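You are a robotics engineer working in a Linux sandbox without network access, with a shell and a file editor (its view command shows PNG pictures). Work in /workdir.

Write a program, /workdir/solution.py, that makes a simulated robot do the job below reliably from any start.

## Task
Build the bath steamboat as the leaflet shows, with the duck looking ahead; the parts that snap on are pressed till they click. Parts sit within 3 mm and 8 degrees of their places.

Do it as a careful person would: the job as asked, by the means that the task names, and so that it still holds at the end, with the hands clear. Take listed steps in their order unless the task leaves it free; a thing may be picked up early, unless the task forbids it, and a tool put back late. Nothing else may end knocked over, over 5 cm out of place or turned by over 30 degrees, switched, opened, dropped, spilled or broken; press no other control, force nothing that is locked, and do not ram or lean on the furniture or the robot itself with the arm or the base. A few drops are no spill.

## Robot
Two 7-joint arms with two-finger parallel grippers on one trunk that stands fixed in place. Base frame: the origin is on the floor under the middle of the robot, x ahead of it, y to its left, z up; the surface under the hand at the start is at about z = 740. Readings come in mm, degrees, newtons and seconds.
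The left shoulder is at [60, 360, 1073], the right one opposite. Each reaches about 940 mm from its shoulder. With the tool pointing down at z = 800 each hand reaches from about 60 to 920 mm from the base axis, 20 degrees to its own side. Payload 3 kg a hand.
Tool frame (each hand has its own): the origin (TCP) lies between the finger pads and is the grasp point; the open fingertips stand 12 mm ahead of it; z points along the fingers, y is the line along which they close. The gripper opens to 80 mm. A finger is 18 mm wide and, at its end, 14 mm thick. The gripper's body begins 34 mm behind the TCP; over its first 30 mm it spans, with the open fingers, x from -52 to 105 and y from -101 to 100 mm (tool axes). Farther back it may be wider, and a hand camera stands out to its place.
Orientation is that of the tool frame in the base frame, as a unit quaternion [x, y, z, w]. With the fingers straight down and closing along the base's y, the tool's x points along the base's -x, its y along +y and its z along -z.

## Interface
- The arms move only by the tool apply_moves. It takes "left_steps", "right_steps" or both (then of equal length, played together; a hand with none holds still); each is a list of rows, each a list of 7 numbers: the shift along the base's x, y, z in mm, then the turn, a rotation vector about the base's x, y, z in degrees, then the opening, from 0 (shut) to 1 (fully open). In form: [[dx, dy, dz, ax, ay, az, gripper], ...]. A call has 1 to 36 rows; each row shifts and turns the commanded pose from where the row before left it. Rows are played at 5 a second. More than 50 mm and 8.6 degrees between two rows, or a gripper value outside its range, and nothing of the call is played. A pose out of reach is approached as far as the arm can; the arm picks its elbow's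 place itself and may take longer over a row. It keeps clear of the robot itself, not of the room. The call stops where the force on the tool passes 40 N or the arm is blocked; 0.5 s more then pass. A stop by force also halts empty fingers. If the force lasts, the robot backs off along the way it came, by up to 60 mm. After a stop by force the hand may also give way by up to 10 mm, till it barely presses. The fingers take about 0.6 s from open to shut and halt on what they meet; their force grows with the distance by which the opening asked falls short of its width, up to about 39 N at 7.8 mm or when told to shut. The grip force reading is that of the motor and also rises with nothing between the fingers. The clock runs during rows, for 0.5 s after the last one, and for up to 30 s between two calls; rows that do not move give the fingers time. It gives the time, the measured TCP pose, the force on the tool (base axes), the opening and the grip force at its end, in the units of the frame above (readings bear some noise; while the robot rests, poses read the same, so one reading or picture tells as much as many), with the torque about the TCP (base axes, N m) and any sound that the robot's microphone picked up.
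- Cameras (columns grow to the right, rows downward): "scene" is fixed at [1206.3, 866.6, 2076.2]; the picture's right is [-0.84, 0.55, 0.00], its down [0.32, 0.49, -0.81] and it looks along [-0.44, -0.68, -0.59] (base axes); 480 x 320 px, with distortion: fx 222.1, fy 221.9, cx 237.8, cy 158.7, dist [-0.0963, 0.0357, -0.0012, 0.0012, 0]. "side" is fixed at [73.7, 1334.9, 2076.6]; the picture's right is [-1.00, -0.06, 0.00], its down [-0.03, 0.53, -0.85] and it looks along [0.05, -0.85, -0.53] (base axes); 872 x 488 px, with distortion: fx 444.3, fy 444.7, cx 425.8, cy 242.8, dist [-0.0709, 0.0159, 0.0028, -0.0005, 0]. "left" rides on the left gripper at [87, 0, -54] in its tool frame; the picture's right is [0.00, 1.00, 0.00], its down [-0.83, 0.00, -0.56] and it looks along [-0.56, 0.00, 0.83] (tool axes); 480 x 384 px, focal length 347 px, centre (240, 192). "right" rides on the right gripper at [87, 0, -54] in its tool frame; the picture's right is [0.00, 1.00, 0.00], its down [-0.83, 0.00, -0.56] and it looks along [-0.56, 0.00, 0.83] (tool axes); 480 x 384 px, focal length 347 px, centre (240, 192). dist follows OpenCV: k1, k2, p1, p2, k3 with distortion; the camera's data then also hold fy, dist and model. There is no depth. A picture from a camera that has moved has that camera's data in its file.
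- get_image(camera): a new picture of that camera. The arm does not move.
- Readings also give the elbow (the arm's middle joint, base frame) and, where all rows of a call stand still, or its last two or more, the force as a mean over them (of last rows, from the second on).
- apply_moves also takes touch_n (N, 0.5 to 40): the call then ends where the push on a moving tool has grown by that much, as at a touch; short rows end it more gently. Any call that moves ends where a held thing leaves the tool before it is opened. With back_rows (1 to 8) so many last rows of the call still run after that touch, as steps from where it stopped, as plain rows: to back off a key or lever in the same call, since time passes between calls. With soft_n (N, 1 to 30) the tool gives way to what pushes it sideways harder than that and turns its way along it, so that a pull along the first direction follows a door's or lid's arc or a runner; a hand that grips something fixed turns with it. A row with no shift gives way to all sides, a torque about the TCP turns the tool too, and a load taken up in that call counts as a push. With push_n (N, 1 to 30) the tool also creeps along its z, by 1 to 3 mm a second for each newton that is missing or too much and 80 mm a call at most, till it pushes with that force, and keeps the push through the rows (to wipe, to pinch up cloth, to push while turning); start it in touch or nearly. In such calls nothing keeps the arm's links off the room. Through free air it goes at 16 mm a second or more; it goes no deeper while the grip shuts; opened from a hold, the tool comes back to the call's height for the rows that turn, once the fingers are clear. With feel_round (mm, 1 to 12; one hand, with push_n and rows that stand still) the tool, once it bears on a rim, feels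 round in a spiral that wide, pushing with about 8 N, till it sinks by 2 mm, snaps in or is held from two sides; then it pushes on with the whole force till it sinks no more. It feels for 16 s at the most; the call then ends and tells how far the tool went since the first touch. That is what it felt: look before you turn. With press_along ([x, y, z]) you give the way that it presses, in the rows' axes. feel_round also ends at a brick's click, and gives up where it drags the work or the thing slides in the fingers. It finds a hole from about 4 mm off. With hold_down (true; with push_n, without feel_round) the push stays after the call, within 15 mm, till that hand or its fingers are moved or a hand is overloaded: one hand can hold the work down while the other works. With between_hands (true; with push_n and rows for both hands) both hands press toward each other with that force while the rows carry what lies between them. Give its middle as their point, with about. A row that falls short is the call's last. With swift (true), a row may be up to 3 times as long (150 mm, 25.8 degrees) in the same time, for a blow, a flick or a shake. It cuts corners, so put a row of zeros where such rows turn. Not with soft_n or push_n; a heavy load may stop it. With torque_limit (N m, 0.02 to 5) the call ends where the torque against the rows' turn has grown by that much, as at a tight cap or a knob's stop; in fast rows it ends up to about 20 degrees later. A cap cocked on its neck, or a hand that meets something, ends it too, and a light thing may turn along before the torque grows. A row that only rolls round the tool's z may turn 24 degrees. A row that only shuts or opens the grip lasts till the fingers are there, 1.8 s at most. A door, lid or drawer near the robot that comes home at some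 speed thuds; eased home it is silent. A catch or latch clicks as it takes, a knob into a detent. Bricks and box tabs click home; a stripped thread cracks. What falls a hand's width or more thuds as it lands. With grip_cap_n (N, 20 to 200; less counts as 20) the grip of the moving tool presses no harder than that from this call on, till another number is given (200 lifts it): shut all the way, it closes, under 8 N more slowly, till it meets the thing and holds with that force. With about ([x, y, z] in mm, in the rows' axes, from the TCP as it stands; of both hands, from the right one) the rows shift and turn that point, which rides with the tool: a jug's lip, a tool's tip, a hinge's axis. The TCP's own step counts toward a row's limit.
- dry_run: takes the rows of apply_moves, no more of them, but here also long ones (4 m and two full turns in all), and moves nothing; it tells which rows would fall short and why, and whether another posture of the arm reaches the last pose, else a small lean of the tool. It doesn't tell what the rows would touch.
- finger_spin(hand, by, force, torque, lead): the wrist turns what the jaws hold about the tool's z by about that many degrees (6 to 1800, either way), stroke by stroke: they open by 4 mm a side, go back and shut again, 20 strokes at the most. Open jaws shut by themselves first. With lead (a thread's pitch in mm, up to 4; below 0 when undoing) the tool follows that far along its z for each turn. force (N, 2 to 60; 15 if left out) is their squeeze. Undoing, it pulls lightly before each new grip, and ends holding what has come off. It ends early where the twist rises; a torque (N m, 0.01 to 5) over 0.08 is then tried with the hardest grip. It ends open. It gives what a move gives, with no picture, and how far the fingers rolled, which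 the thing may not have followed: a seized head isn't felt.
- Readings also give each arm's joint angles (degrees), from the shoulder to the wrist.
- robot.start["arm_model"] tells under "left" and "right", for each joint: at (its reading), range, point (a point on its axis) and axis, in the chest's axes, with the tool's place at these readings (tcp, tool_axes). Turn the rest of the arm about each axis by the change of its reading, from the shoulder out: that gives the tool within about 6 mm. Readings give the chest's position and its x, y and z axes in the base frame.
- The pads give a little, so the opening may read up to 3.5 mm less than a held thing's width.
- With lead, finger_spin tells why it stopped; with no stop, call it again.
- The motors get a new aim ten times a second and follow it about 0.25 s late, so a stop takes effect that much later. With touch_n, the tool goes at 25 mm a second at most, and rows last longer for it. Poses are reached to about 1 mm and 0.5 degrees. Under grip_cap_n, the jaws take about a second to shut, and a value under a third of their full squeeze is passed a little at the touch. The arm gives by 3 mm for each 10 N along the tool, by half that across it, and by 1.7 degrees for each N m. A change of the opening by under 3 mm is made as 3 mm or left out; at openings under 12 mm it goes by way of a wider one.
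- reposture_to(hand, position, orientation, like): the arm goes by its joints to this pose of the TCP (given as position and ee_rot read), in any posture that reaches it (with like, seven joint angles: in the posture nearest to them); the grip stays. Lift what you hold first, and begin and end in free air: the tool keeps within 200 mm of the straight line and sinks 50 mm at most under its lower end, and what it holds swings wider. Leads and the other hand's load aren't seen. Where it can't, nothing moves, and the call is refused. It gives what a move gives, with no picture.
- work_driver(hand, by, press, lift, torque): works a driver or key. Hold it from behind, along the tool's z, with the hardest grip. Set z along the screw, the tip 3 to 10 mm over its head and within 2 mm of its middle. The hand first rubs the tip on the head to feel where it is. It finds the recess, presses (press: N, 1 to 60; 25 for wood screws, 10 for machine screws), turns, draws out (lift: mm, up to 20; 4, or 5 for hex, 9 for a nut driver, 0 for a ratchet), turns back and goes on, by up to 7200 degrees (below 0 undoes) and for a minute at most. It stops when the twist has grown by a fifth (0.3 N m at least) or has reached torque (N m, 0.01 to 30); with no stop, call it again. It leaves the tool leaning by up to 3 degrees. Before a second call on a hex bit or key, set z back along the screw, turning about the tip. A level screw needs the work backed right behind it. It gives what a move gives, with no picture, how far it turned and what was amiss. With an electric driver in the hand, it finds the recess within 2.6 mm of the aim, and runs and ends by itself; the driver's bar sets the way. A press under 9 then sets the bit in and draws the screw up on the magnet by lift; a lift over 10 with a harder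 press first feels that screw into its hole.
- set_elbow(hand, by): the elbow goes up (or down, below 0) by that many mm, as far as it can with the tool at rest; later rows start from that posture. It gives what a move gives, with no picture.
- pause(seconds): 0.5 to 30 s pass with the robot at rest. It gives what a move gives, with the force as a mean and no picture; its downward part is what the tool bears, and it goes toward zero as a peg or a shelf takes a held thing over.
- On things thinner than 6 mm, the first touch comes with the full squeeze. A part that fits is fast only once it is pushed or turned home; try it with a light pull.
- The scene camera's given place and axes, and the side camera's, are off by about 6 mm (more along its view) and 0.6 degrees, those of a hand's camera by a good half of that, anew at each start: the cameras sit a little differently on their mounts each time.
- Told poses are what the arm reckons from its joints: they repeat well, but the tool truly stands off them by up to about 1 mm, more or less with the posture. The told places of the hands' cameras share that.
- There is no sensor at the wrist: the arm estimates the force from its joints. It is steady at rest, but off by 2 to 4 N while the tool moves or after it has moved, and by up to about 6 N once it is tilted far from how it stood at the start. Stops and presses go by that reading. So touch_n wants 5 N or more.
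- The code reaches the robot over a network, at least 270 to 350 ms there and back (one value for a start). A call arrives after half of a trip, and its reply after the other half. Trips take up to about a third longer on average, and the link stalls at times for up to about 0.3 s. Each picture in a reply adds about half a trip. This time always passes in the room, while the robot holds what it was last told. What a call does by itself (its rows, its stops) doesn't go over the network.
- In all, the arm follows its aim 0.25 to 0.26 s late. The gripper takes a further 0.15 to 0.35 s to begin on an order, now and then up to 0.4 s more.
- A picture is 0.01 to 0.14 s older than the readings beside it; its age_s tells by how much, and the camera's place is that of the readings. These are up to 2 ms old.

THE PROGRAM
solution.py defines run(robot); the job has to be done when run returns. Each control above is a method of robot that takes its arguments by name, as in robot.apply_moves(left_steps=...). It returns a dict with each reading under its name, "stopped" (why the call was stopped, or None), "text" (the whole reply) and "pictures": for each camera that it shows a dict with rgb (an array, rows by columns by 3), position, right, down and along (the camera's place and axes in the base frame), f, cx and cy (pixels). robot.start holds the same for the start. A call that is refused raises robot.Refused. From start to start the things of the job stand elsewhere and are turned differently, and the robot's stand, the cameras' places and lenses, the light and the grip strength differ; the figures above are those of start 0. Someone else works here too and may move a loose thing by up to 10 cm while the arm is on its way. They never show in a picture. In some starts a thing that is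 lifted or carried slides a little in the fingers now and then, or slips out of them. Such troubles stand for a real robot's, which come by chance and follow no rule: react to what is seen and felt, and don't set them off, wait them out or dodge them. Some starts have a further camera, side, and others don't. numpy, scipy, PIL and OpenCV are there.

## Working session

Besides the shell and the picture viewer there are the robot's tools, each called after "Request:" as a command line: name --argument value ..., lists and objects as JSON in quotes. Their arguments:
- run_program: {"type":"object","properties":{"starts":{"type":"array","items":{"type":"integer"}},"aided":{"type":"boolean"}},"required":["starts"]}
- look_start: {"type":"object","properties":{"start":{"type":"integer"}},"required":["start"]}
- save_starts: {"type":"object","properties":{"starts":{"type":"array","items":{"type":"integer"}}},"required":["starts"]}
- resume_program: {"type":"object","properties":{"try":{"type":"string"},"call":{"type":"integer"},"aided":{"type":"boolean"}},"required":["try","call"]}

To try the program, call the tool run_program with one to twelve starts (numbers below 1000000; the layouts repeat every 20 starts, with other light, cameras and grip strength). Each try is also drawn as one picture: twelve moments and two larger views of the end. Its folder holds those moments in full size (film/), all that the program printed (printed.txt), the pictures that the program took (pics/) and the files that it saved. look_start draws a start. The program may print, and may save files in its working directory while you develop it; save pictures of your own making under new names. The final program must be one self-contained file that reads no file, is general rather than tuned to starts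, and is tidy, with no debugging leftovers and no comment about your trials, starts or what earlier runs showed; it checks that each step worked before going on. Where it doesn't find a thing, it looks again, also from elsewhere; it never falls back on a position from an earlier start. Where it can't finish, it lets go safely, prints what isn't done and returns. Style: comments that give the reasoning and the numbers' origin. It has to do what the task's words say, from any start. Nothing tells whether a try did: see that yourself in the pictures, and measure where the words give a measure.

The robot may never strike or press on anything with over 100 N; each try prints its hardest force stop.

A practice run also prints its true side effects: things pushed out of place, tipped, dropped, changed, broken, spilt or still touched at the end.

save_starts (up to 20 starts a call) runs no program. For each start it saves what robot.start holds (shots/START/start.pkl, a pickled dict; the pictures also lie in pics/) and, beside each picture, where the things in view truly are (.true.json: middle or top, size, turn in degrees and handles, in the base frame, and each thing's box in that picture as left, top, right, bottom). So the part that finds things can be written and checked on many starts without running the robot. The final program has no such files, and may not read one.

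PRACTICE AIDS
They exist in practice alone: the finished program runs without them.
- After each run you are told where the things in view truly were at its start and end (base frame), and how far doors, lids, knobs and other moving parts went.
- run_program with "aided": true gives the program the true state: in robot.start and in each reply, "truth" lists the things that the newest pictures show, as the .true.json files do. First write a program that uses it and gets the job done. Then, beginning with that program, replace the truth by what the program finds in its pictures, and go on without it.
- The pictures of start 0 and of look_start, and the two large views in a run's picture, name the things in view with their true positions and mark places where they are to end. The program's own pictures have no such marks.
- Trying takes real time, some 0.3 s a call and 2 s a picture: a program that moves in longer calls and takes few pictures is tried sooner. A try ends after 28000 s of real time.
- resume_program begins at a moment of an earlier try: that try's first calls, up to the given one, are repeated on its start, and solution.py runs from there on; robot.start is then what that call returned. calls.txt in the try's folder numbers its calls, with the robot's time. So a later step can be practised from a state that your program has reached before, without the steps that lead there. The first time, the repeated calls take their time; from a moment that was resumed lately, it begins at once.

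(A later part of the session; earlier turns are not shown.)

```bash
cd /workdir && cat src/a_geom.py src/b_parts.py
```

```text
import collections
import functools
import itertools

import cv2
import numpy as np
from scipy.spatial import ConvexHull
from scipy.spatial.transform import Rotation

# ======================================================================================
# Poses (4 x 4 matrices, mm and degrees) and shapes made of convex solids
# ======================================================================================

X, Y, Z = np.eye(3)


def unit(v):
    v = np.asarray(v, float)
    return v / np.maximum(np.linalg.norm(v, axis=-1, keepdims=True), 1e-12)


def pose(place=(0, 0, 0), axes=None):
    T = np.eye(4)
    T[:3, 3] = place
    if axes is not None:
        T[:3, :3] = axes
    return T


def shift(x=0.0, y=0.0, z=0.0):
    return pose((x, y, z))


def turn(axis, degrees):
    return pose(axes=Rotation.from_rotvec(unit(axis) * degrees, degrees=True).as_matrix())


def inv(T):
    return pose(-T[:3, :3].T @ T[:3, 3], T[:3, :3].T)


def apply(T, points):
    return np.asarray(points, float) @ T[:3, :3].T + T[:3, 3]


def rotvec(T):
    return Rotation.from_matrix(T[..., :3, :3]).as_rotvec(degrees=True)


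def nudge(T, step):
    """T, shifted by step[:3] and turned by the rotation vector step[3:] about its own origin."""
    return pose(T[:3, 3] + step[:3], Rotation.from_rotvec(step[3:], degrees=True).as_matrix() @ T[:3, :3])


def difference(A, B):
    """The step that nudges B onto A."""
    return np.r_[A[:3, 3] - B[:3, 3], rotvec(A @ inv(B))]


def gap(A, B):
    """How far two poses are apart: (mm, degrees)."""
    step = difference(A, B)
    return np.linalg.norm(step[:3]), np.linalg.norm(step[3:])


def angle_between(a, b):
    return np.degrees(np.arccos(np.clip((unit(a) * unit(b)).sum(-1), -1, 1)))


def heading(v):
    return np.degrees(np.arctan2(v[1], v[0]))


def box(xs, ys, zs):
    return np.array(list(itertools.product(xs, ys, zs)), float)


def prism(outline, zs):
    return np.array([(x, y, z) for z in zs for x, y in outline], float)


def plate(outline, ys):
    """A prism along y; its outline is given as (x, z)."""
    return prism(outline, ys)[:, [0, 2, 1]]


def oblong(x, half_x, half_y):
    return [(x - half_x, -half_y), (x + half_x, -half_y), (x + half_x, half_y), (x - half_x, half_y)]


def inset(outline, by):
    """A convex, counter-clockwise outline with each of its sides moved inward."""
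    along = unit(np.roll(outline, -1, 0) - np.array(outline))
    inward = along[:, ::-1] * [-1, 1]
    before = np.roll(inward, 1, 0)
    return outline + by * (inward + before) / (1 + (inward * before).sum(1))[:, None]


def walls(colour, outline, thick, zs):
    inner = inset(outline, thick)
    return [(colour, prism([outline[k - 1], outline[k], inner[k], inner[k - 1]], zs)) for k in range(len(outline))]


def lathe(*profile, at=(0, 0), sides=20):
    """A solid of revolution about z through the (radius, z) points of its profile."""
    a = np.arange(sides) * 2 * np.pi / sides
    grow = 1 + (np.pi / sides) ** 2 / 3          # the polygon gets the circle's mean width
    return np.vstack([np.c_[at[0] + r * grow * np.cos(a), at[1] + r * grow * np.sin(a), np.full(sides, z)]
                      for r, z in profile])


def rod(radius, z0, z1, **options):
    return lathe((radius, z0), (radius, z1), **options)


def egg(centre, radii, bands=10):
    up = (np.arange(bands) + 0.5) * np.pi / bands
    ball = lathe(*zip(np.sin(up), np.cos(up)), sides=2 * bands)
    return ball * (1 + (np.pi / 2 / bands) ** 2 / 3) * radii + centre


class Shape:
    """A rigid thing: convex solids, each given as (colour, corner points).

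    The solids numbered in `vague` only stand in for finer detail, so their edges are not used."""

    def __init__(self, solids, spacing=1.5, vague=()):
        self.colours = [colour for colour, _ in solids]
        self.solids = [np.asarray(points, float) for _, points in solids]
        self.corners = np.vstack(self.solids)
        self.centres = np.array([points.mean(0) for points in self.solids])
        self.splits = np.cumsum([len(points) for points in self.solids])[:-1]
        planes, edges, first = [], [], 0
        for k, points in enumerate(self.solids):
            hull = ConvexHull(points)
            _, some, face_of = np.unique(np.round(hull.equations, 4) + 0.0, axis=0,
                                         return_index=True, return_inverse=True)
            base = sum(map(len, planes))
            planes.append(hull.equations[some])
            for i, neighbours in enumerate(hull.neighbors):
                for corner, j in enumerate(neighbours):
                    if i < j and face_of[i] != face_of[j] and k not in vague:
                        ends = first + np.delete(hull.simplices[i], corner)
                        edges.append((*ends, base + face_of[i], base + face_of[j], k))
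            first += len(points)
        self.plane_start = np.cumsum([0] + [len(p) for p in planes])[:-1]
        self.planes = np.vstack(planes)
        self.middle = (self.corners.min(0) + self.corners.max(0)) / 2
        self.radius = np.linalg.norm(self.corners - self.middle, axis=1).max()
        self._sample_edges(np.array(edges), spacing)

    def _sample_edges(self, edges, spacing):
        a, b = self.corners[edges[:, 0]], self.corners[edges[:, 1]]
        length = np.linalg.norm(b - a, axis=1)
        count = np.maximum(1, np.round(length / spacing)).astype(int)
        which = np.repeat(np.arange(len(edges)), count)
        part = np.concatenate([(np.arange(n) + 0.5) / n for n in count])
        points = a[which] + (b - a)[which] * part[:, None]
        n1, n2 = self.planes[edges[which, 2], :3], self.planes[edges[which, 3], :3]
        solid = edges[which, 4]
        # Where two solids of one colour meet flush, or one is buried in another, no edge shows.
        same = np.equal.outer(self.colours, self.colours)[solid] & (solid[:, None] != np.arange(len(self.solids)))
        sharp = (n1 * n2).sum(1) < 0.8
        def within(offset): return ((self.depths(points + 0.2 * offset) < 0) & same).any(1)
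        flush = sharp & (within(n1 - n2) | within(n2 - n1)) & ~within(n1 + n2)
        keep = ~flush & (self.depths(points).min(1) > -0.25)
        self.edge = dict(point=points, along=unit(b - a)[which], n1=n1, n2=n2, sharp=sharp,
                         length=(length / count)[which])
        self.edge = {key: value[keep] for key, value in self.edge.items()}

    @functools.lru_cache(None)
    def skin(self, spacing):
        """Points all over the surface, about `spacing` apart; corners come first and so are kept."""
        points = [self.corners]
        for solid in self.solids:
            for triangle in solid[ConvexHull(solid).simplices]:
                steps = int(2 * np.ptp(triangle, axis=0).max() / spacing) + 1
                i, j = np.tril_indices(steps + 1)
                points.append(np.c_[j, i - j, steps - i] @ triangle / steps)
        points = np.vstack(points)
        points = points[np.unique(np.round(points / spacing), axis=0, return_index=True)[1]]
        return points[self.depths(points).min(1) > -0.5]

    def depths(self, points):
        """For each point and solid: about how far the point is outside (below 0: inside)."""
        return np.maximum.reduceat(points @ self.planes[:, :3].T + self.planes[:, 3], self.plane_start, axis=1)

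    def hides(self, eye, points, shrink=0.12):
        """Which points have one of the solids between them and the eye (all in the shape's frame)."""
        hidden = np.zeros(len(points), bool)
        rays = points - eye
        t = np.clip(rays @ (self.middle - eye) / (rays * rays).sum(1), 0, 1)
        near = np.linalg.norm(eye + t[:, None] * rays - self.middle, axis=1) < self.radius
        if near.any():
            start = (self.planes[:, :3] @ eye + self.planes[:, 3] + shrink).astype('f')
            rate = (rays[near] @ self.planes[:, :3].T).astype('f')
            rate[rate == 0] = 1e-9
            t = -start / rate
            enter = np.maximum.reduceat(np.where(rate < 0, t, 0), self.plane_start, axis=1)
            leave = np.minimum.reduceat(np.where(rate > 0, t, 1), self.plane_start, axis=1)
            hidden[near] = (np.maximum(enter, 0) < np.minimum(leave, 1)).any(1)
        return hidden
# ======================================================================================
# The kit. All sizes were measured on the parts. Each part has x toward the bow, z up as
# it sits on the boat, and its origin in the middle of its underside (the wheel: of its axle).
# ======================================================================================

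TABLE = 740.0                 # the table top's height, as the task gives it
TRAY_FLOOR = 4.0              # above the table
BOTH = (1, -1)


def dot(radius, T):
    """A hole or a window: a dark spot on a face."""
    return 'black', apply(T, rod(radius, -0.3, 0.05, sides=16))


def bow(stern, shoulder):
    """The outline that hull and deck share."""
    half = [(stern, -40), (shoulder, -40), (shoulder + 39.8, -26)]
    return half + [(shoulder + 64.6, 0)] + [(x, -y) for x, y in half[::-1]]


def hull_solids():
    outline = bow(-76, 54.4)
    solids = [('red', np.vstack([prism(inset(outline, 4), [0]), prism(outline, [6])])),
              *walls('red', outline, 3.1, (6, 34)),
              ('red', box((-14.9, -11.8), (-37, 37), (6, 34))),           # bulkhead
              ('red', prism(oblong(-44, 22.7, 19.6), (6, 12.8))),         # the motor's pocket
              ('red', prism(oblong(29, 28, 13), (6, 10.2)))]              # the ballast's pocket
    for side in BOTH:
        fork = (30 * side, 37 * side)
        solids += [('red', plate([(-119, 18), (-76, 14), (-76, 27), (-119, 27)], fork)),
                   ('red', plate([(-119, 27), (-109.6, 27), (-109.6, 35), (-113, 40), (-119, 40)], fork)),
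                   ('red', plate([(-76, 27), (-102.4, 27), (-102.4, 35), (-99, 40), (-91.5, 40), (-76, 34)], fork)),
                   ('white', box((-71.2, 52.5), (39.7 * side, 40.3 * side), (21.3, 27.7)))]
    return solids


def deck_solids():
    outline = bow(-67, 2.3)
    return [('brown', prism(outline, (5.9, 10))), ('brown', prism(inset(outline, 3.3), (0, 5.9))),
            ('brown', prism(oblong(-28, 31.5, 19.6), (10, 20.9))),
            ('brown', rod(6.9, 10, 20, at=(35, 0))), ('brown', lathe((4, 20), (4, 30), (3, 31), at=(35, 0)))]


def cabin_solids():
    solids = [*walls('white', oblong(0, 35, 23), 3, (0, 26.8)), ('blue', prism(oblong(0, 35, 23), (26.8, 30))),
              ('blue', prism(oblong(18, 10.6, 13.6), (30, 37)))]
    for side in BOTH:
        solids += [('blue', lathe((4.9, 30), (4.9, 40), (3.9, 41), at=(-21, 12 * side)))]
        solids += [dot(4.8, shift(x, 23 * side, 15) @ turn(X, -90 * side)) for x in (-20, 0, 20)]
    return solids


def motor_solids():
    return [('green', prism(oblong(0, 19, 16), (0, 23.7))), ('steel', rod(5.8, 23.7, 36)),
            ('steel', lathe((2.9, 36), (2.9, 45), (2, 46)))]


def wheel_solids():
    solids = [('steel', rod(3, -41, 41, sides=12)), ('orange', rod(23, -20, 20))]       # axle, paddles
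    for side in BOTH:
        solids += [('orange', rod(26, 20 * side, 23 * side, sides=32)),
                   ('orange', lathe((7, 23 * side), (7, 26.5 * side), (5, 29 * side)))]
    return solids


def ring_solids():
    around = np.arange(12) * np.pi / 6
    section = np.c_[13 + 5.3 * np.cos(around), np.zeros(12), 5 + 5.15 * np.sin(around)]
    return [('white' if k // 2 % 2 else 'orange', np.vstack([apply(turn(Z, 22.5 * j), section) for j in (k, k + 1)]))
            for k in range(16)]


def duck_solids():
    return [('yellow', rod(12, 0, 12)), ('yellow', egg((-1, 0, 15.4), (18, 13.6, 10.1), 8)),
            ('yellow', egg((7, 0, 29.8), 9.4, 7)), ('blue', rod(6.8, 36.2, 40.6, at=(6.2, 0), sides=14)),
            ('orange', egg((18, 0, 27.8), (5.7, 5.5, 2.1), 5)), dot(4.3, turn(X, 180))]


def winder_solids():
    wing = np.array([(0, 10.9), (7, 11.5), (16.3, 15.8), (17.1, 22.8), (14.7, 26.5), (11, 26.7), (0, 22.7)])
    return [('yellow', rod(6.9, 0, 10.9)), *[('yellow', plate(wing * [side, 1], (-2.5, 2.5))) for side in BOTH],
            dot(3.2, turn(X, 180))]


def house_solids():
    solids = [('black', prism(oblong(0, 10.5, 13.5), (10, 17.7))),         # the shade inside
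              *walls('yellow', oblong(0, 14, 17), 3, (0, 27.7))]
    for side in BOTH:
        solids += [('black', box((-8.8, 8.8), (16.7 * side, 17.2 * side), (13.6, 23.4))),
                   ('black', box((13.7 * side, 14.2 * side), (-12, 12), (13.6, 23.4)))]
    return solids


def roof_solids():
    return [('red', prism(oblong(0, 16.9, 20.9), (6.2, 10))), ('red', prism(oblong(0, 10.6, 13.6), (0, 6.2))),
            ('red', rod(7.9, 10, 23.7)), dot(3.3, shift(z=23.7))]


def stack_solids():
    return [('red', rod(8.6, 0, 34)), ('black', rod(9, 34, 43.8)), dot(5.3, turn(X, 180))]


def mast_solids():
    return [('white', rod(3, 0, 16, sides=14)), ('white', rod(6.4, 16, 29.3)), ('white', rod(3, 29.3, 69.5, sides=14)),
            ('green', plate([(-2, 49.5), (-2, 68), (-26, 59.2)], (-1, 1)))]


def rim_solids(colour):
    outline = [(x * 134.7 - x * 9 * (1 - np.cos(a)), y * 129.7 - y * 9 * (1 - np.sin(a)))
               for x, y in ((1, 1), (-1, 1), (-1, -1), (1, -1)) for a in np.radians([0, 45, 90])[::x * y]]
    return walls(colour, outline, 2.6, (3, 11.6))


def ballast_solids():
    return [('steel', prism(oblong(0, 25, 10), (0, 16)))]


class Part(Shape):
    """A part of the kit.

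    seat: its place in the hull's frame. twins: the turns that leave it as it was. rests: the ways it
    can lie, first the `usual` ones and then those in which a fall may leave it."""

    def __init__(self, name, solids, seat, folds=1, flips=False, usual=(np.eye(4),), tumbles=True, vague=()):
        super().__init__(solids, vague=vague)
        self.name, self.seat, self.round, self.usual = name, seat, folds > 4, len(usual)
        about_middle = [shift(*self.middle * Z) @ turn(X, a) @ shift(*-self.middle * Z) for a in (0, 180)[:1 + flips]]
        self.twins = [turn(Z, 360 * k / folds) @ flip for flip in about_middle for k in range(folds)]
        self.rests = list(usual)
        for rest in [np.eye(4), turn(Y, 90), turn(Y, -90), turn(X, 90), turn(X, -90), turn(X, 180)] * tumbles:
            if all((rest @ twin)[2, :3] @ other[2, :3] < 0.8 for twin in self.twins for other in self.rests):
                self.rests.append(rest)

    def twin_near(self, T, other):
        """Of the poses that look like T, the one that is turned most like the other."""
        return max((T @ twin for twin in self.twins), key=lambda A: (A[:3, :3] * other[:3, :3]).sum())


ROUND = 24                    # a round part is tried every 15 degrees

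HULL = Part('hull', hull_solids(), np.eye(4), tumbles=False)
MOTOR = Part('motor', motor_solids(), shift(-44, 0, 6), folds=2)
BALLAST = Part('ballast', ballast_solids(), shift(29, 0, 6), folds=2, flips=True)
WHEEL = Part('wheel', wheel_solids(), shift(-106, 0, 30) @ turn(X, 90), folds=ROUND, flips=True,
             usual=[turn(X, 90)], tumbles=False, vague=[1])
DECK = Part('deck', deck_solids(), shift(52, 0, 28))
RING = Part('ring', ring_solids(), shift(87, 0, 38), folds=4, tumbles=False)
DUCK = Part('duck', duck_solids(), shift(87, 0, 48), usual=[np.eye(4), turn(X, 100), turn(X, -100)])
WINDER = Part('winder', winder_solids(), shift(-44, 0, 42), folds=2, usual=[np.eye(4), turn(X, 104)])
CABIN = Part('cabin', cabin_solids(), shift(24, 0, 38))
STACKS = [Part('stack', stack_solids(), shift(3, 12 * side, 68), folds=ROUND, usual=[np.eye(4), turn(X, 90)])
          for side in BOTH]
HOUSE = Part('wheelhouse', house_solids(), shift(42, 0, 68), folds=2, vague=[0])
ROOF = Part('roof', roof_solids(), shift(42, 0, 90), folds=2)
MAST = Part('mast', mast_solids(), shift(42, 0, 99), usual=[np.eye(4), turn(X, 95), turn(X, -95)])

# The trays' rims, each with the peg or socket that it has for a part to stand on.
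TRAYS = dict(grey=Shape([*rim_solids('grey'), ('grey', rod(3, 4, 14, at=(-5, -85)))], spacing=4),
             blue=Shape([*rim_solids('blue'), ('blue', rod(7.5, 4, 18.5, at=(85, -85)))], spacing=4))

# The leaflet's steps. Each part goes onto a host, which it overlaps by `depth` mm once it is home.
Step = collections.namedtuple('Step', 'host depth snaps')
STEPS = {MOTOR: Step(HULL, 7, False), BALLAST: Step(HULL, 4.5, False), WHEEL: Step(HULL, 13, False),
         DECK: Step(HULL, 6, True), RING: Step(DECK, 21, False), DUCK: Step(DECK, 11, True),
         WINDER: Step(MOTOR, 10, True), CABIN: Step(DECK, 11, True), **dict.fromkeys(STACKS, Step(CABIN, 11, True)),
         HOUSE: Step(CABIN, 7, True), ROOF: Step(HOUSE, 6, True), MAST: Step(ROOF, 14.7, True)}

# Where the pads can take each part: a point between them, the line they close along (None: any line across z),
# the width there, a cost for second choices, and how far the point is moved toward the hand.
Hold = collections.namedtuple('Hold', 'point across width cost lead', defaults=(0, 0))
HOLDS = {HULL: [Hold((-13.4, 0, 28), X, 3.1)],
         MOTOR: [Hold((0, 0, 20), Y, 32), Hold((0, 0, 20), X, 38, 0.5)],
         BALLAST: [Hold((0, 0, 8), Y, 20, lead=4), Hold((0, 0, 8), X, 50, 1, lead=4), Hold((0, 0, 8), Z, 16, 2, lead=4)],
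         WHEEL: [Hold((0, 0, 0), Z, 46, lead=21)],
         DECK: [Hold((-12, 0, 18), Y, 39.2)],
         RING: [Hold((0, 0, 5), None, 36.6)],
         DUCK: [Hold((-1, 0, 15.4), Y, 27.2), Hold((-1, 0, 15.4), X, 36, 0.5), Hold((5, 0, 20.3), Z, 40.6, 1.5)],
         WINDER: [Hold((0, 0, 20), Y, 5), Hold((0, 0, 20), X, 34.2, 1), Hold((0, 0, 4), None, 13.8, 0.5)],
         CABIN: [Hold((0, 0, 25), Y, 46), Hold((0, 0, 25), X, 70, 2)],
         **dict.fromkeys(STACKS, [Hold((0, 0, 10), None, 17.2, 0.2), Hold((0, 0, 33), None, 17.6),
                                  Hold((0, 0, 21.9), Z, 43.8, 1, lead=5)]),
         HOUSE: [Hold((0, 0, 24), Y, 34), Hold((0, 0, 24), X, 28)],
         ROOF: [Hold((0, 0, 8), X, 33.8), Hold((0, 0, 8), Y, 41.8), Hold((0, 0, 19), None, 15.8, 0.5)],
         MAST: [Hold((0, 0, 21), None, 12.8), Hold((0, 0, 44), Y, 6), Hold((0, 0, 34.8), Z, 69.5, 2, lead=1.5)]}


# The gripper in the tool frame, as its cameras show it and within the bounds that the task gives.
def finger_solids(opening, fuller=0.0):
    def section(half_x, inner, outer, z, side):
        return box((-half_x - fuller, half_x + fuller), side * (opening / 2 + np.array([inner - fuller, outer + fuller])), [z])
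    return [('black', np.vstack([section(*a, side), section(*b, side)])) for side in BOTH for a, b in (
        [(8.8, 0, 14.5, 12 + fuller), (8.8, 0, 15, -6)], [(9, 6, 15, -6), (10.5, 16, 26, -24)],
        [(11, 10, 26, -24), (11, 10, 26, -36)])]


PALM = Shape([('white', box((-20, 20), (-101, 101), (-34, -135))), ('black', box((-52, -20), (-18, 18), (-46, -81))),
              ('black', plate([(74, -62), (90, -51), (107, -69), (90, -85), (74, -80)], (-15, 15))),      # camera
              ('black', plate([(20, -95), (78, -66), (84, -80), (20, -112)], (-7, 7))),                   # its stalk
              ('white', rod(46, -105, -220, sides=16))], spacing=50)
```

```bash
cd /workdir && cat src/c_see.py src/c_seek.py src/c_table.py
```

```text
# ======================================================================================
# Pictures, and fitting shapes to their edges
# ======================================================================================

# The hand camera's nominal pose in the tool frame (columns: right, down, along).
CAMERA = pose((86.7, 0, -53.9), Rotation.from_matrix([[0, -0.827, -0.562], [1, 0, 0], [0, -0.562, 0.827]]).as_matrix())


# What each colour may look like once the picture is balanced on the table's wood:
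# the ranges of hue (degrees), saturation, brightness (the wood's is 1) and lead over the grey around.
WOOD = np.array([1.19, 1.0, 0.73])
ANY = (-999, 999)
COLOURS = dict(red=((-18, 12), (0.25, 2), (0.1, 9)), orange=((9, 35), (0.5, 2), (0.1, 9)),
               brown=((14, 28), (0.33, 2), (0.1, 9)), yellow=((34, 68), (0.5, 2), (0.1, 9)),
               green=((85, 175), (0.18, 2), (0.1, 9)), blue=((195, 240), (0.3, 2), (0.1, 9)),
               white=(ANY, (-1, 0.19), (0.55, 9), (1.2, 999)), steel=(ANY, (-1, 0.19), (0.45, 9), (1.2, 999)),
               grey=(ANY, (-1, 0.24), (0.1, 9)), black=(ANY, ANY, (-1, 0.42)),
               wood=((24, 66), (0.23, 0.58), (0.5, 9)))
PALETTE = list(COLOURS)


def wood_colour(views):
    """The mean colour of the table top in these pictures, leaving out what is too bright to tell."""
    rgb = np.vstack([view.rgb[::4, ::4] for view in views])
    hue, saturation, value = cv2.split(cv2.cvtColor(rgb.astype('f'), cv2.COLOR_RGB2HSV))
    return np.median(rgb[(abs(hue - 42) < 18) & (abs(saturation - 0.33) < 0.22) & (abs(value - 180) < 70)], axis=0)


class View:
    """One picture with the place of its camera."""

    def __init__(self, picture, arm, opening):
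        self.rgb, self.arm = picture['rgb'], arm
        axes = np.array([picture['right'], picture['down'], picture['along']]).T
        self.told = pose(picture['position'], Rotation.from_matrix(axes).as_matrix())
        self.tool = self.told @ inv(CAMERA)
        self.screens = [(fingers(round(opening)), self.tool)]          # what is in the way of this view
        self.f, self.centre = picture['f'], np.array([picture['cx'], picture['cy']]) - 0.5
        self.size = np.array(self.rgb.shape[1::-1])
        # Colour counts for more than brightness, since shadows change the brightness alone.
        rgb = np.sqrt(self.rgb.astype('f') / 255 + 0.02)
        grey = rgb.mean(2, keepdims=True)
        self.tones = cv2.GaussianBlur(grey + 2.0 * (rgb - grey), (0, 0), 0.6)

    @property
    def camera(self):
        return self.told @ self.arm.mount

    def match(self):
        """For each colour: how well each pixel matches it, from 0 to 1."""
        rgb = (self.rgb * WOOD / WOOD[0] / self.arm.wood).astype('f')
        # In sunlight red and then green run into their ceiling; they are made up as if for wood.
        clipped = (self.rgb > 248) & (self.rgb[..., 2:] < 245)
        for k in (1, 0):
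            rgb[..., k] = np.maximum(rgb[..., k], clipped[..., k] * rgb[..., k + 1] * WOOD[k] / WOOD[k + 1])
        hue, saturation, value = cv2.split(cv2.cvtColor(cv2.GaussianBlur(rgb, (0, 0), 0.6), cv2.COLOR_RGB2HSV))
        # Steel and white differ from the grey tray by being brighter than the grey around them.
        window = (int(70 * self.scale(self.on_level(self.centre, TABLE)[0])) | 1,) * 2
        grey = np.float32(saturation < 0.22)
        lead = value * (cv2.blur(grey, window) + 0.3) / (cv2.blur(value * grey, window) + 0.12)
        channels = (hue + 60) % 360 - 60 - 6 * clipped[..., 0], saturation + 0.07 * clipped[..., 1], value, lead
        return {name: np.prod([np.clip(np.minimum(x - low, high - x) / blur + 0.5, 0, 1, dtype='f')
                               for x, (low, high), blur in zip(channels, ranges, (4, 0.1, 0.3, 0.2))], axis=0)
                for name, ranges in COLOURS.items()}

    def scale(self, point):
        """Pixels for each mm at this point."""
        return self.f / max(apply(inv(self.camera), point)[2], 1.0)

    def paint(self, things, size=None, origin=0, zoom=1.0):
        """Draws things (shape, pose), far solids first; a pixel gets 1 + its colour's number.

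        This is done three times as fine, since a polygon's border pixels are all filled."""
        canvas = np.zeros(3 * np.array(size or self.rgb.shape[:2]), np.uint8)
        for shape, T in things:
            local = apply(inv(self.camera) @ T, shape.corners)
            pixels = (local[:, :2] / np.maximum(local[:, 2:], 5.0) * self.f + self.centre - origin) * zoom
            outlines = np.split(np.int32(16 * (3 * pixels + 1)), shape.splits)
            for k in np.argsort(-np.linalg.norm(apply(T, shape.centres) - self.camera[:3, 3], axis=1)):
                cv2.fillConvexPoly(canvas, cv2.convexHull(outlines[k]), 1 + PALETTE.index(shape.colours[k]), shift=4)
        return canvas[1::3, 1::3]

    def project(self, points):
        local = apply(inv(self.camera), points)
        return local[..., :2] / np.maximum(local[..., 2:], 1e-3) * self.f + self.centre

    def shows(self, pixels, border=3):
        return ((pixels > border) & (pixels < self.size - 1 - border)).all(-1)

    def on_level(self, pixels, z):
        """Where the rays through these pixels meet the height z."""
        rays = np.c_[(np.reshape(pixels, (-1, 2)) - self.centre) / self.f, np.ones(np.size(pixels) // 2)]
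        rays = rays @ self.camera[:3, :3].T
        return self.camera[:3, 3] + rays * ((z - self.camera[2, 3]) / np.minimum(rays[:, 2], -1e-3))[:, None]


def sample(image, pixels):
    flat = pixels.reshape(len(pixels), -1, 2).astype('f')
    values = cv2.remap(image, flat, None, cv2.INTER_LINEAR, borderMode=cv2.BORDER_REPLICATE)
    return values.reshape(pixels.shape[:-1] + image.shape[2:])


class Edges:
    """The edges that a shape shows in a view, and the steps of colour found across them."""

    def __init__(self, view, shape, T, reach, screens=(), most=500):
        edge, eye = shape.edge, apply(inv(T), view.camera[:3, 3])
        to_eye = unit(eye - edge['point'])
        front1, front2 = (edge['n1'] * to_eye).sum(1), (edge['n2'] * to_eye).sum(1)
        outline = (front1 > 0) != (front2 > 0)
        crease = edge['sharp'] & (np.minimum(front1, front2) > 0.15)
        index = np.flatnonzero((outline | crease) & view.shows(view.project(apply(T, edge['point']))))
        stride = max(1, len(index) // most)
        index = index[::stride]
        index = index[~shape.hides(eye, edge['point'][index])]
        for other, place in screens:
            to_other = inv(place) @ T
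            index = index[~other.hides(apply(to_other, eye), apply(to_other, edge['point'][index]))]
        self.view, self.index, self.local, self.outline = view, index, edge['point'][index], outline[index]
        self.pixel = view.project(apply(T, self.local))
        along = view.project(apply(T, self.local + 0.1 * edge['along'][index])) - self.pixel
        self.length = np.linalg.norm(along, axis=1) * 10 * edge['length'][index] * stride       # px of edge
        along = unit(along)
        outward = view.project(apply(T, self.local + 0.1 * (edge['n1'] + edge['n2'])[index])) - self.pixel
        self.normal = along[:, ::-1] * [1, -1]
        self.normal *= np.where((self.normal * outward).sum(1) < 0, -1, 1)[:, None]
        self.offset, self.strength = np.zeros((2, len(index), 1))
        if len(index):
            self._find_steps(along, int(np.ceil(reach)))

    def _find_steps(self, along, reach):
        """Keeps the three strongest steps on each normal, to a fraction of a pixel."""
        across = np.arange(-reach - 2, reach + 3)
        grid = (self.pixel[:, None, None] + across[:, None, None] * self.normal[:, None, None]
                + np.array([-1.5, 0, 1.5])[:, None] * along[:, None, None])
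        profile = sample(self.view.tones, grid).mean(2)
        slope = np.linalg.norm(profile[:, 2:] - profile[:, :-2], axis=2)
        before, here, after = slope[:, :-2], slope[:, 1:-1], slope[:, 2:]
        peak = np.where((here >= before) & (here > after), here, 0)
        fine = across[2:-2] + 0.5 * (before - after) / np.minimum(before - 2 * here + after, -1e-6)
        best = np.argsort(-peak, axis=1)[:, :3]
        peak = np.take_along_axis(peak, best, 1)
        self.offset = np.where(peak > 0, np.take_along_axis(fine, best, 1), 0)
        # Grain makes steps of about 0.02, a real edge 0.1 and more.
        self.strength = peak ** 2 / (peak ** 2 + 0.07 ** 2) * np.sqrt(peak / (peak[:, :1] + 1e-6))

    def misses(self, T, spread):
        """For the pose T: how far each edge is from the step it likely belongs to (px), and how surely."""
        moved = ((self.view.project(apply(T, self.local)) - self.pixel) * self.normal).sum(1)
        miss = self.offset - moved[:, None]
        odds = self.strength * np.exp(-0.5 * (miss / spread) ** 2)
        total = odds.sum(1) + 1e-9
        return (odds * miss).sum(1) / total, total / (total + 0.3)

    def slopes(self, T):
        """Pixels along the normals for each mm that the points move, and the points themselves."""
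        world = apply(T, self.local)
        local = apply(inv(self.view.camera), world)
        depth = local[:, 2:]
        rate = np.c_[self.normal, -(self.normal * local[:, :2]).sum(1) / depth[:, 0]] * self.view.f / depth
        return rate @ self.view.camera[:3, :3].T, world


def step_slopes(rate, points, origin):
    """Pixels for each of the six parts of a step about origin (see nudge)."""
    return np.c_[rate, np.radians(np.cross(points - origin, rate))]


@functools.lru_cache(None)
def fingers(opening):
    return Shape(finger_solids(opening, fuller=1), spacing=100)


def fit(shape, T, views, prior, reaches, others=(), arm=None):
    """Moves the shape till its edges lie on those in the pictures.

    prior(T) gives what is known besides, as (slopes, misses) in units of its own doubt. `reaches` are the
    distances (mm) that are searched, one after the other; `others` are things (shape, pose) that may hide it.
    The arm's reckoning is off by up to 1 mm with its posture, so each view but the first may be shifted a bit.
    With an arm, the place of that arm's camera on its mount is fitted as well.
    Gives the pose and, for each view, the share of the edges that were found in it."""
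    slips = np.zeros((len(views), 3))
    doubt = np.r_[3, 3, 6, 0.4, 0.4, 0.4, [0.01] * 3, [0.3 if arm else 0.6] * (slips.size - 3)]     # mount, views
    for reach in reaches:
        edges = []
        for view, slip in zip(views, slips):
            pixels = max(reach * view.scale(apply(T, shape.middle)), 2.0)
            edges.append((Edges(view, shape, shift(*slip) @ T, pixels, [*view.screens, *others]), 0.4 * pixels))
        for _ in range(4):
            slopes, misses = prior(T)
            off = np.r_[difference(arm.mount, np.eye(4)) if arm else np.zeros(6), slips.ravel()]
            rows = [np.c_[slopes, np.zeros((len(misses), len(doubt))), misses],
                    np.c_[np.zeros((len(doubt), 6)), np.diag(1 / doubt), -off / doubt]]
            for k, (edge, spread) in enumerate(edges):
                miss, sure = edge.misses(shift(*slips[k]) @ T, spread)
                rate, points = edge.slopes(T)
                camera = edge.view.camera
                mount = -step_slopes(rate, points, camera[:3, 3]) @ np.kron(np.eye(2), camera[:3, :3]) * bool(arm)
                # Neighbours err alike: 12 px of edge count as one measurement.
                weight = np.sqrt(sure * edge.length / 12) / (0.2 + 0.5 * spread)
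                rows.append(np.c_[step_slopes(rate, points, T[:3, 3]), mount, np.kron(np.eye(len(views))[k], rate), miss]
                            * weight[:, None])
            rows = np.vstack(rows)
            step = np.linalg.solve(rows[:, :-1].T @ rows[:, :-1], rows[:, :-1].T @ rows[:, -1])
            T, slips = nudge(T, step[:6]), slips + step[12:].reshape(-1, 3)
            if arm:
                arm.mount = arm.mount @ nudge(np.eye(4), step[6:12])
    return T, np.array([edge.length @ edge.misses(shift(*slip) @ T, 1.0)[1] / max(edge.length.sum(), 10)
                        for (edge, _), slip in zip(edges, slips)])


def near(T0, doubt, frame=None):
    """A prior for fit(): the pose is T0, give or take `doubt` (mm and degrees, along the frame's axes)."""
    slopes = np.kron(np.eye(2), (T0 if frame is None else frame)[:3, :3].T) / np.array(doubt, float)[:, None]
    return lambda T: (slopes, slopes @ difference(T0, T))


# ======================================================================================
# Finding parts
# ======================================================================================

def resting(T0, shape, floor):
    """A prior for fit(): the shape is about at T0, lies on the floor, and is level if it stands or can roll.

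    Both give way if the pictures disagree, as for a part that leans on a rim."""
    loose = near(T0, [20, 20, 10, 15, 15, 20])

    def prior(T):
        corners = apply(T, shape.corners)
        above = corners[:, 2] - floor(corners)
        lowest = above.argmin()
        axis = T[:3, 2]
        stands = abs(axis[2]) > 0.9
        askew = np.degrees(np.cross(axis, unit(axis * (Z if stands else X + Y))))
        weights = 1 / np.hypot([0.7, 0.6, 0.6], [0.2 * above[lowest], *[0.3 * np.linalg.norm(askew)] * 2])
        weights[1:] *= stands or shape.round
        slopes = np.vstack([step_slopes(Z[None], corners[[lowest]], T[:3, 3]), np.eye(6)[3:5]])
        return (np.vstack([loose(T)[0], slopes * weights[:, None]]),
                np.r_[loose(T)[1], np.r_[-above[lowest], askew[:2]] * weights])
    return prior


class Evidence:
    """How much each pixel of a view speaks for each colour of a part: the log of how much likelier
    it is as that colour than as a sample of its surroundings. What other things cover counts a bit against."""

    def __init__(self, view, part, others, scale):
        self.view, self.part = view, part
        self.open = cv2.dilate(view.paint([*view.screens, *others]), np.ones((3, 3))) == 0
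        window = (int(4 * part.radius * scale) | 1,) * 2
        self.maps = {}
        for colour in set(part.colours):
            match = view.match[colour]
            stray = 0.25 if colour == 'steel' else 0.1           # steel may mirror anything
            odds = ((1 - stray) * match + stray) / (0.7 * cv2.blur(match * self.open, window) + 0.3)
            self.maps[1 + PALETTE.index(colour)] = np.where(self.open, np.log(odds), -0.1).astype('f')

    def weigh(self, T):
        """For the part at T: the evidence (in mm² of sure pixels), the share of pixels that match, and the share seen."""
        view, part = self.view, self.part
        painted = view.paint([(part, T)])
        scale = view.scale(apply(T, part.middle))
        total = sum(values[painted == label].sum() for label, values in self.maps.items())
        matched = sum(view.match[PALETTE[label - 1]][(painted == label) & self.open].sum() for label in self.maps)
        seen = np.count_nonzero(painted[self.open])
        inside = view.shows(view.project(apply(T, part.corners)), 0).mean()
        return total / scale ** 2, matched / max(seen, 1), inside * seen / max(np.count_nonzero(painted), 1)

    def seeds(self, scale):
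        """The pixels around which the part's colours gather, as (strength, pixel). All of them beat one alone."""
        spread = min(0.45 * self.part.radius, 25) * scale
        density = sum(np.sqrt(cv2.GaussianBlur(np.maximum(values, 0), (0, 0), spread, borderType=cv2.BORDER_CONSTANT))
                      for label, values in self.maps.items() if PALETTE[label - 1] != 'black')
        peaks = (density == cv2.dilate(density, np.ones((int(3 * spread) | 1,) * 2))) & (density > 0.3)
        return [(density[v, u], np.array([u, v], float)) for v, u in zip(*np.nonzero(peaks))]

    def guesses(self, pixel, floor):
        """Tries the part at every rest and heading around the pixel. Gives the best few as (odds, pose)."""
        view, part = self.view, self.part
        spot = view.on_level(pixel, TABLE + 15)[0]
        half, slack = 26, 14                             # px of a drawing, in which the part's radius is 22
        zoom = 22 / (part.radius * view.scale(spot))
        warp = np.c_[np.eye(2) * zoom, half + slack - pixel * zoom]
        around = {label: cv2.warpAffine(cv2.GaussianBlur(values, (0, 0), 0.4 / zoom), warp,
                                        (2 * (half + slack) + 1,) * 2, borderValue=-0.1)
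                  for label, values in self.maps.items()}
        found = []
        for number, rest in enumerate(part.rests):
            height = -apply(rest, part.corners - part.middle)[:, 2].min()
            middle = view.on_level(pixel, floor(spot[None])[0] + height)[0]
            folds = sum(np.allclose((rest @ twin)[2, :3], rest[2, :3]) for twin in part.twins)
            tries = []
            for yaw in np.arange(0, 360 / folds, 10):
                T = shift(*middle) @ turn(Z, yaw) @ rest @ shift(*-part.middle)
                drawn = view.paint([(part, T)], (2 * half + 1,) * 2, pixel - half / zoom, zoom)
                sums = sum(cv2.matchTemplate(values, (drawn == label).astype('f'), cv2.TM_CCORR)
                           for label, values in around.items())
                _, best, _, at = cv2.minMaxLoc(sums)
                moved = view.on_level(pixel + (np.array(at) - slack) / zoom, middle[2])[0] - middle
                tries.append((best, 1.0 if number < part.usual else 0.35, shift(*moved) @ T))
            sums = np.array([best for best, _, _ in tries])
            found += [tries[k] for k in np.flatnonzero((sums >= np.roll(sums, 1)) & (sums >= np.roll(sums, -1)))]
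        found.sort(key=lambda guess: -guess[0] * guess[1])
        return [(odds, T) for best, odds, T in found[:6] if best > max(0.6 * found[0][0], 20)]


def off_centre(view, point):
    """How far out in the picture a point is: 0 in the middle, 1 at the border or behind a finger."""
    to_tool = inv(view.tool)
    behind = view.screens[0][0].hides(apply(to_tool, view.camera[:3, 3]), apply(to_tool, [point]), shrink=-3)[0]
    return max(abs(view.project(point) / view.size * 2 - 1).max(), behind)


def search(part, views, others, floor, allowed):
    """Looks for a part in these views, wherever allowed(point). Gives its likeliest pose, or None."""
    seeds, evidence = [], {}
    for view in views:
        scale = view.scale(view.on_level(view.centre, TABLE)[0])
        evidence[view] = Evidence(view, part, others, scale)
        for density, pixel in evidence[view].seeds(scale):
            spot = view.on_level(pixel, TABLE + 15)[0]
            if allowed(spot) and off_centre(view, spot) < min(off_centre(v, spot) for v in views) + 0.1:
                seeds.append((density, pixel, view))
    best, found = 0, None
    for _, pixel, view in sorted(seeds, key=lambda seed: -seed[0])[:12]:
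        for odds, T in evidence[view].guesses(pixel, floor):
            showing = [view] + [v for v in views if v is not view and off_centre(v, apply(T, part.middle)) < 0.85]
            T, edges = fit(part, T, showing, resting(T, part, floor), (3 + part.radius / 12, 4, 2.5, 1.5), others)
            amount, matched, seen = evidence[view].weigh(T)
            quality = odds * amount * edges.mean() ** 2
            if quality > best and edges[0] > 0.48 and matched > 0.5 and seen > 0.4 and allowed(apply(T, part.middle)):
                best, found = quality, T
    return found


# ======================================================================================
# The table and what stands on it
# ======================================================================================

class Grid:
    """A map of the arms' reach on the table; its rows run along x, its columns along y."""
    LOW, HIGH = np.array([340, -820]), np.array([1160, 820])

    def __init__(self, cell):
        self.cell, self.size = cell, tuple((self.HIGH - self.LOW) // cell)

    def index(self, points):
        at = np.clip(np.rint((np.asarray(points)[..., :2] - self.LOW) / self.cell), 0, np.subtract(self.size, 1))
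        return at[..., 0].astype(int), at[..., 1].astype(int)

    def points(self, z):
        xy = np.moveaxis(np.indices(self.size), 0, -1) * self.cell + self.LOW
        return np.dstack([xy, np.full(self.size, z)])

    def polygon(self, points):
        """The cells inside the convex hull of these points."""
        outline = cv2.convexHull(np.int32(16 * (points[:, 1::-1] - self.LOW[::-1]) / self.cell))
        return cv2.fillConvexPoly(np.zeros(self.size, np.uint8), outline, 1, shift=4) > 0

    def disc(self, radius):
        return cv2.getStructuringElement(cv2.MORPH_ELLIPSE, (2 * round(radius / self.cell) + 1,) * 2)

    def grown(self, mask, by):
        return (cv2.dilate if by > 0 else cv2.erode)(np.uint8(mask), self.disc(abs(by))) > 0

    def distance_to(self, mask):
        return self.cell * cv2.distanceTransform(np.uint8(~mask), cv2.DIST_L2, 5)

    def taken_from(self, other):
        """A map from the other grid, in this one."""
        return cv2.resize(other.astype('f'), self.size[::-1], interpolation=cv2.INTER_NEAREST)


COARSE, FINE = Grid(4), Grid(1)


class Table:
    """What stays put: the table top, the two trays, and tall things at the back such as the leaflet."""

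    def __init__(self, views, hull):
        wood, seen, *floors = self._plan_views(views, ['wood', None, *TRAYS])
        self.trays = [self._find_tray(views, rim, colour, wood) for rim, colour in zip(TRAYS.values(), floors)]
        outlines = [apply(T, rim.corners) for rim, T in self.trays]
        trays = COARSE.polygon(outlines[0]) | COARSE.polygon(outlines[1])
        places = COARSE.points(TABLE)
        _, patches, sizes, _ = cv2.connectedComponentsWithStats(np.uint8(COARSE.grown((wood > 0.5) | trays, -8)))
        top = places[patches == 1 + sizes[1:, cv2.CC_STAT_AREA].argmax()]
        self.top = COARSE.polygon(np.vstack([top, top + 300 * X]))
        # Whatever is big, not wood and runs on out of sight is taken to rise like the leaflet: at 70 degrees.
        strange = self.top & (cv2.medianBlur(np.uint8(wood > 0.5), 9) == 0) & (seen > 0.5)
        strange &= ~COARSE.grown(trays | COARSE.polygon(apply(hull, HULL.corners)), 12)
        strange = COARSE.grown(COARSE.grown(strange, -12), 12)
        _, patches = cv2.connectedComponents(np.uint8(strange))
        beyond = COARSE.grown((seen < 0.5) & (places[..., 0] > np.vstack(outlines)[:, 0].max()), 8)
        self.tall = np.maximum.accumulate(strange & np.isin(patches, patches[beyond]))
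        rise = np.cumsum(self.tall, 0) * COARSE.cell * np.tan(np.radians(70))
        rise = cv2.dilate(np.minimum(rise, 280).astype('f'), np.ones((1, 9)))
        before = ~np.maximum.accumulate(COARSE.grown(self.top, 20)) & self.top.any(0)       # the air at the near edge
        self.ground = FINE.taken_from(TABLE - 200 * before)
        self.ground[FINE.polygon(outlines[0]) | FINE.polygon(outlines[1])] = TABLE + TRAY_FLOOR
        self.heights = self.ground + FINE.taken_from(rise)
        for rim, T in self.trays:
            raise_heights(self.heights, rim, T)
        # How far each place is from the edge of what was seen of the table.
        self.inland = COARSE.distance_to(~self.top | self.tall | (cv2.medianBlur(np.uint8(seen > 0.5), 5) == 0))

    @staticmethod
    def _plan_views(views, colours):
        """Maps of these colours (None: of what is seen at all), each place from the view most nearly above it."""
        places = COARSE.points(TABLE + TRAY_FLOOR)
        maps, nearest = np.zeros((len(colours), *COARSE.size), 'f'), np.full(COARSE.size, np.inf)
        for view in views:
            pixels = view.project(places)
            distance = np.linalg.norm(places - view.camera[:3, 3], axis=2)
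            better = view.shows(pixels) & (sample(view.paint(view.screens), pixels) == 0) & (distance < nearest)
            nearest[better] = distance[better]
            for plan, colour in zip(maps, colours):
                plan[better] = sample(cv2.blur(view.match[colour], (3, 3)), pixels)[better] if colour else 1
        return maps

    @staticmethod
    def _find_tray(views, rim, colour, wood):
        """The tray is where its colour lies inside its outline, and wood outside."""
        guesses, across = [], np.moveaxis(np.indices((121, 121)) - 60, 0, -1) * COARSE.cell
        for yaw in range(-45, 45, 2):
            out = (abs(across @ turn(Z, yaw)[:2, :2]) - rim.corners.max(0)[:2]).max(2)
            score = (cv2.filter2D(colour, -1, np.float32(abs(out + 12) < 12), borderType=cv2.BORDER_CONSTANT)
                     + cv2.filter2D(wood, -1, np.float32(abs(out - 12) < 12), borderType=cv2.BORDER_CONSTANT))
            guesses.append((score.max(), yaw, COARSE.points(TABLE).reshape(-1, 3)[score.argmax()]))
        _, yaw, place = max(guesses, key=lambda guess: guess[0])
        T = shift(*place) @ turn(Z, yaw)
        views = sorted(views, key=lambda view: off_centre(view, place))[:3]
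        return rim, fit(rim, T, views, near(T, [20, 20, 0.05, 0.02, 0.02, 5]), (10, 6, 3, 2))[0]

    def floor(self, points):
        """The height of the table, or of a tray's floor, under these points."""
        on_tray = [(abs(apply(inv(T), points)[:, :2]) < rim.corners.max(0)[:2] - 2).all(1) for rim, T in self.trays]
        return TABLE + TRAY_FLOOR * np.any(on_tray, axis=0)

    def holds(self, point):
        """Whether a part can lie here."""
        return self.top[COARSE.index(point)] and not self.tall[COARSE.index(point)]


def raise_heights(heights, shape, T):
    """Enters the upper side of a shape into a map of heights."""
    planes = shape.planes @ inv(T)
    for solid, faces in zip(shape.solids, np.split(planes, shape.plane_start[1:])):
        corners = apply(T, solid)
        (i0, i1), (j0, j1) = FINE.index([corners.min(0) - 1, corners.max(0) + 1])
        xy = np.moveaxis(np.mgrid[i0:i1 + 1, j0:j1 + 1], 0, -1) + FINE.LOW
        roofs = faces[faces[:, 2] > 0.05]
        top = np.minimum((-(xy @ roofs[:, :2].T + roofs[:, 3]) / roofs[:, 2]).min(2), corners[:, 2].max())
        sides = ConvexHull(corners[:, :2]).equations
        inside = (xy @ sides[:, :2].T + sides[:, 2]).max(2) < 0.3
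        patch = heights[i0:i1 + 1, j0:j1 + 1]
        patch[inside] = np.maximum(patch, np.maximum(top, corners[:, 2].min()))[inside]
```

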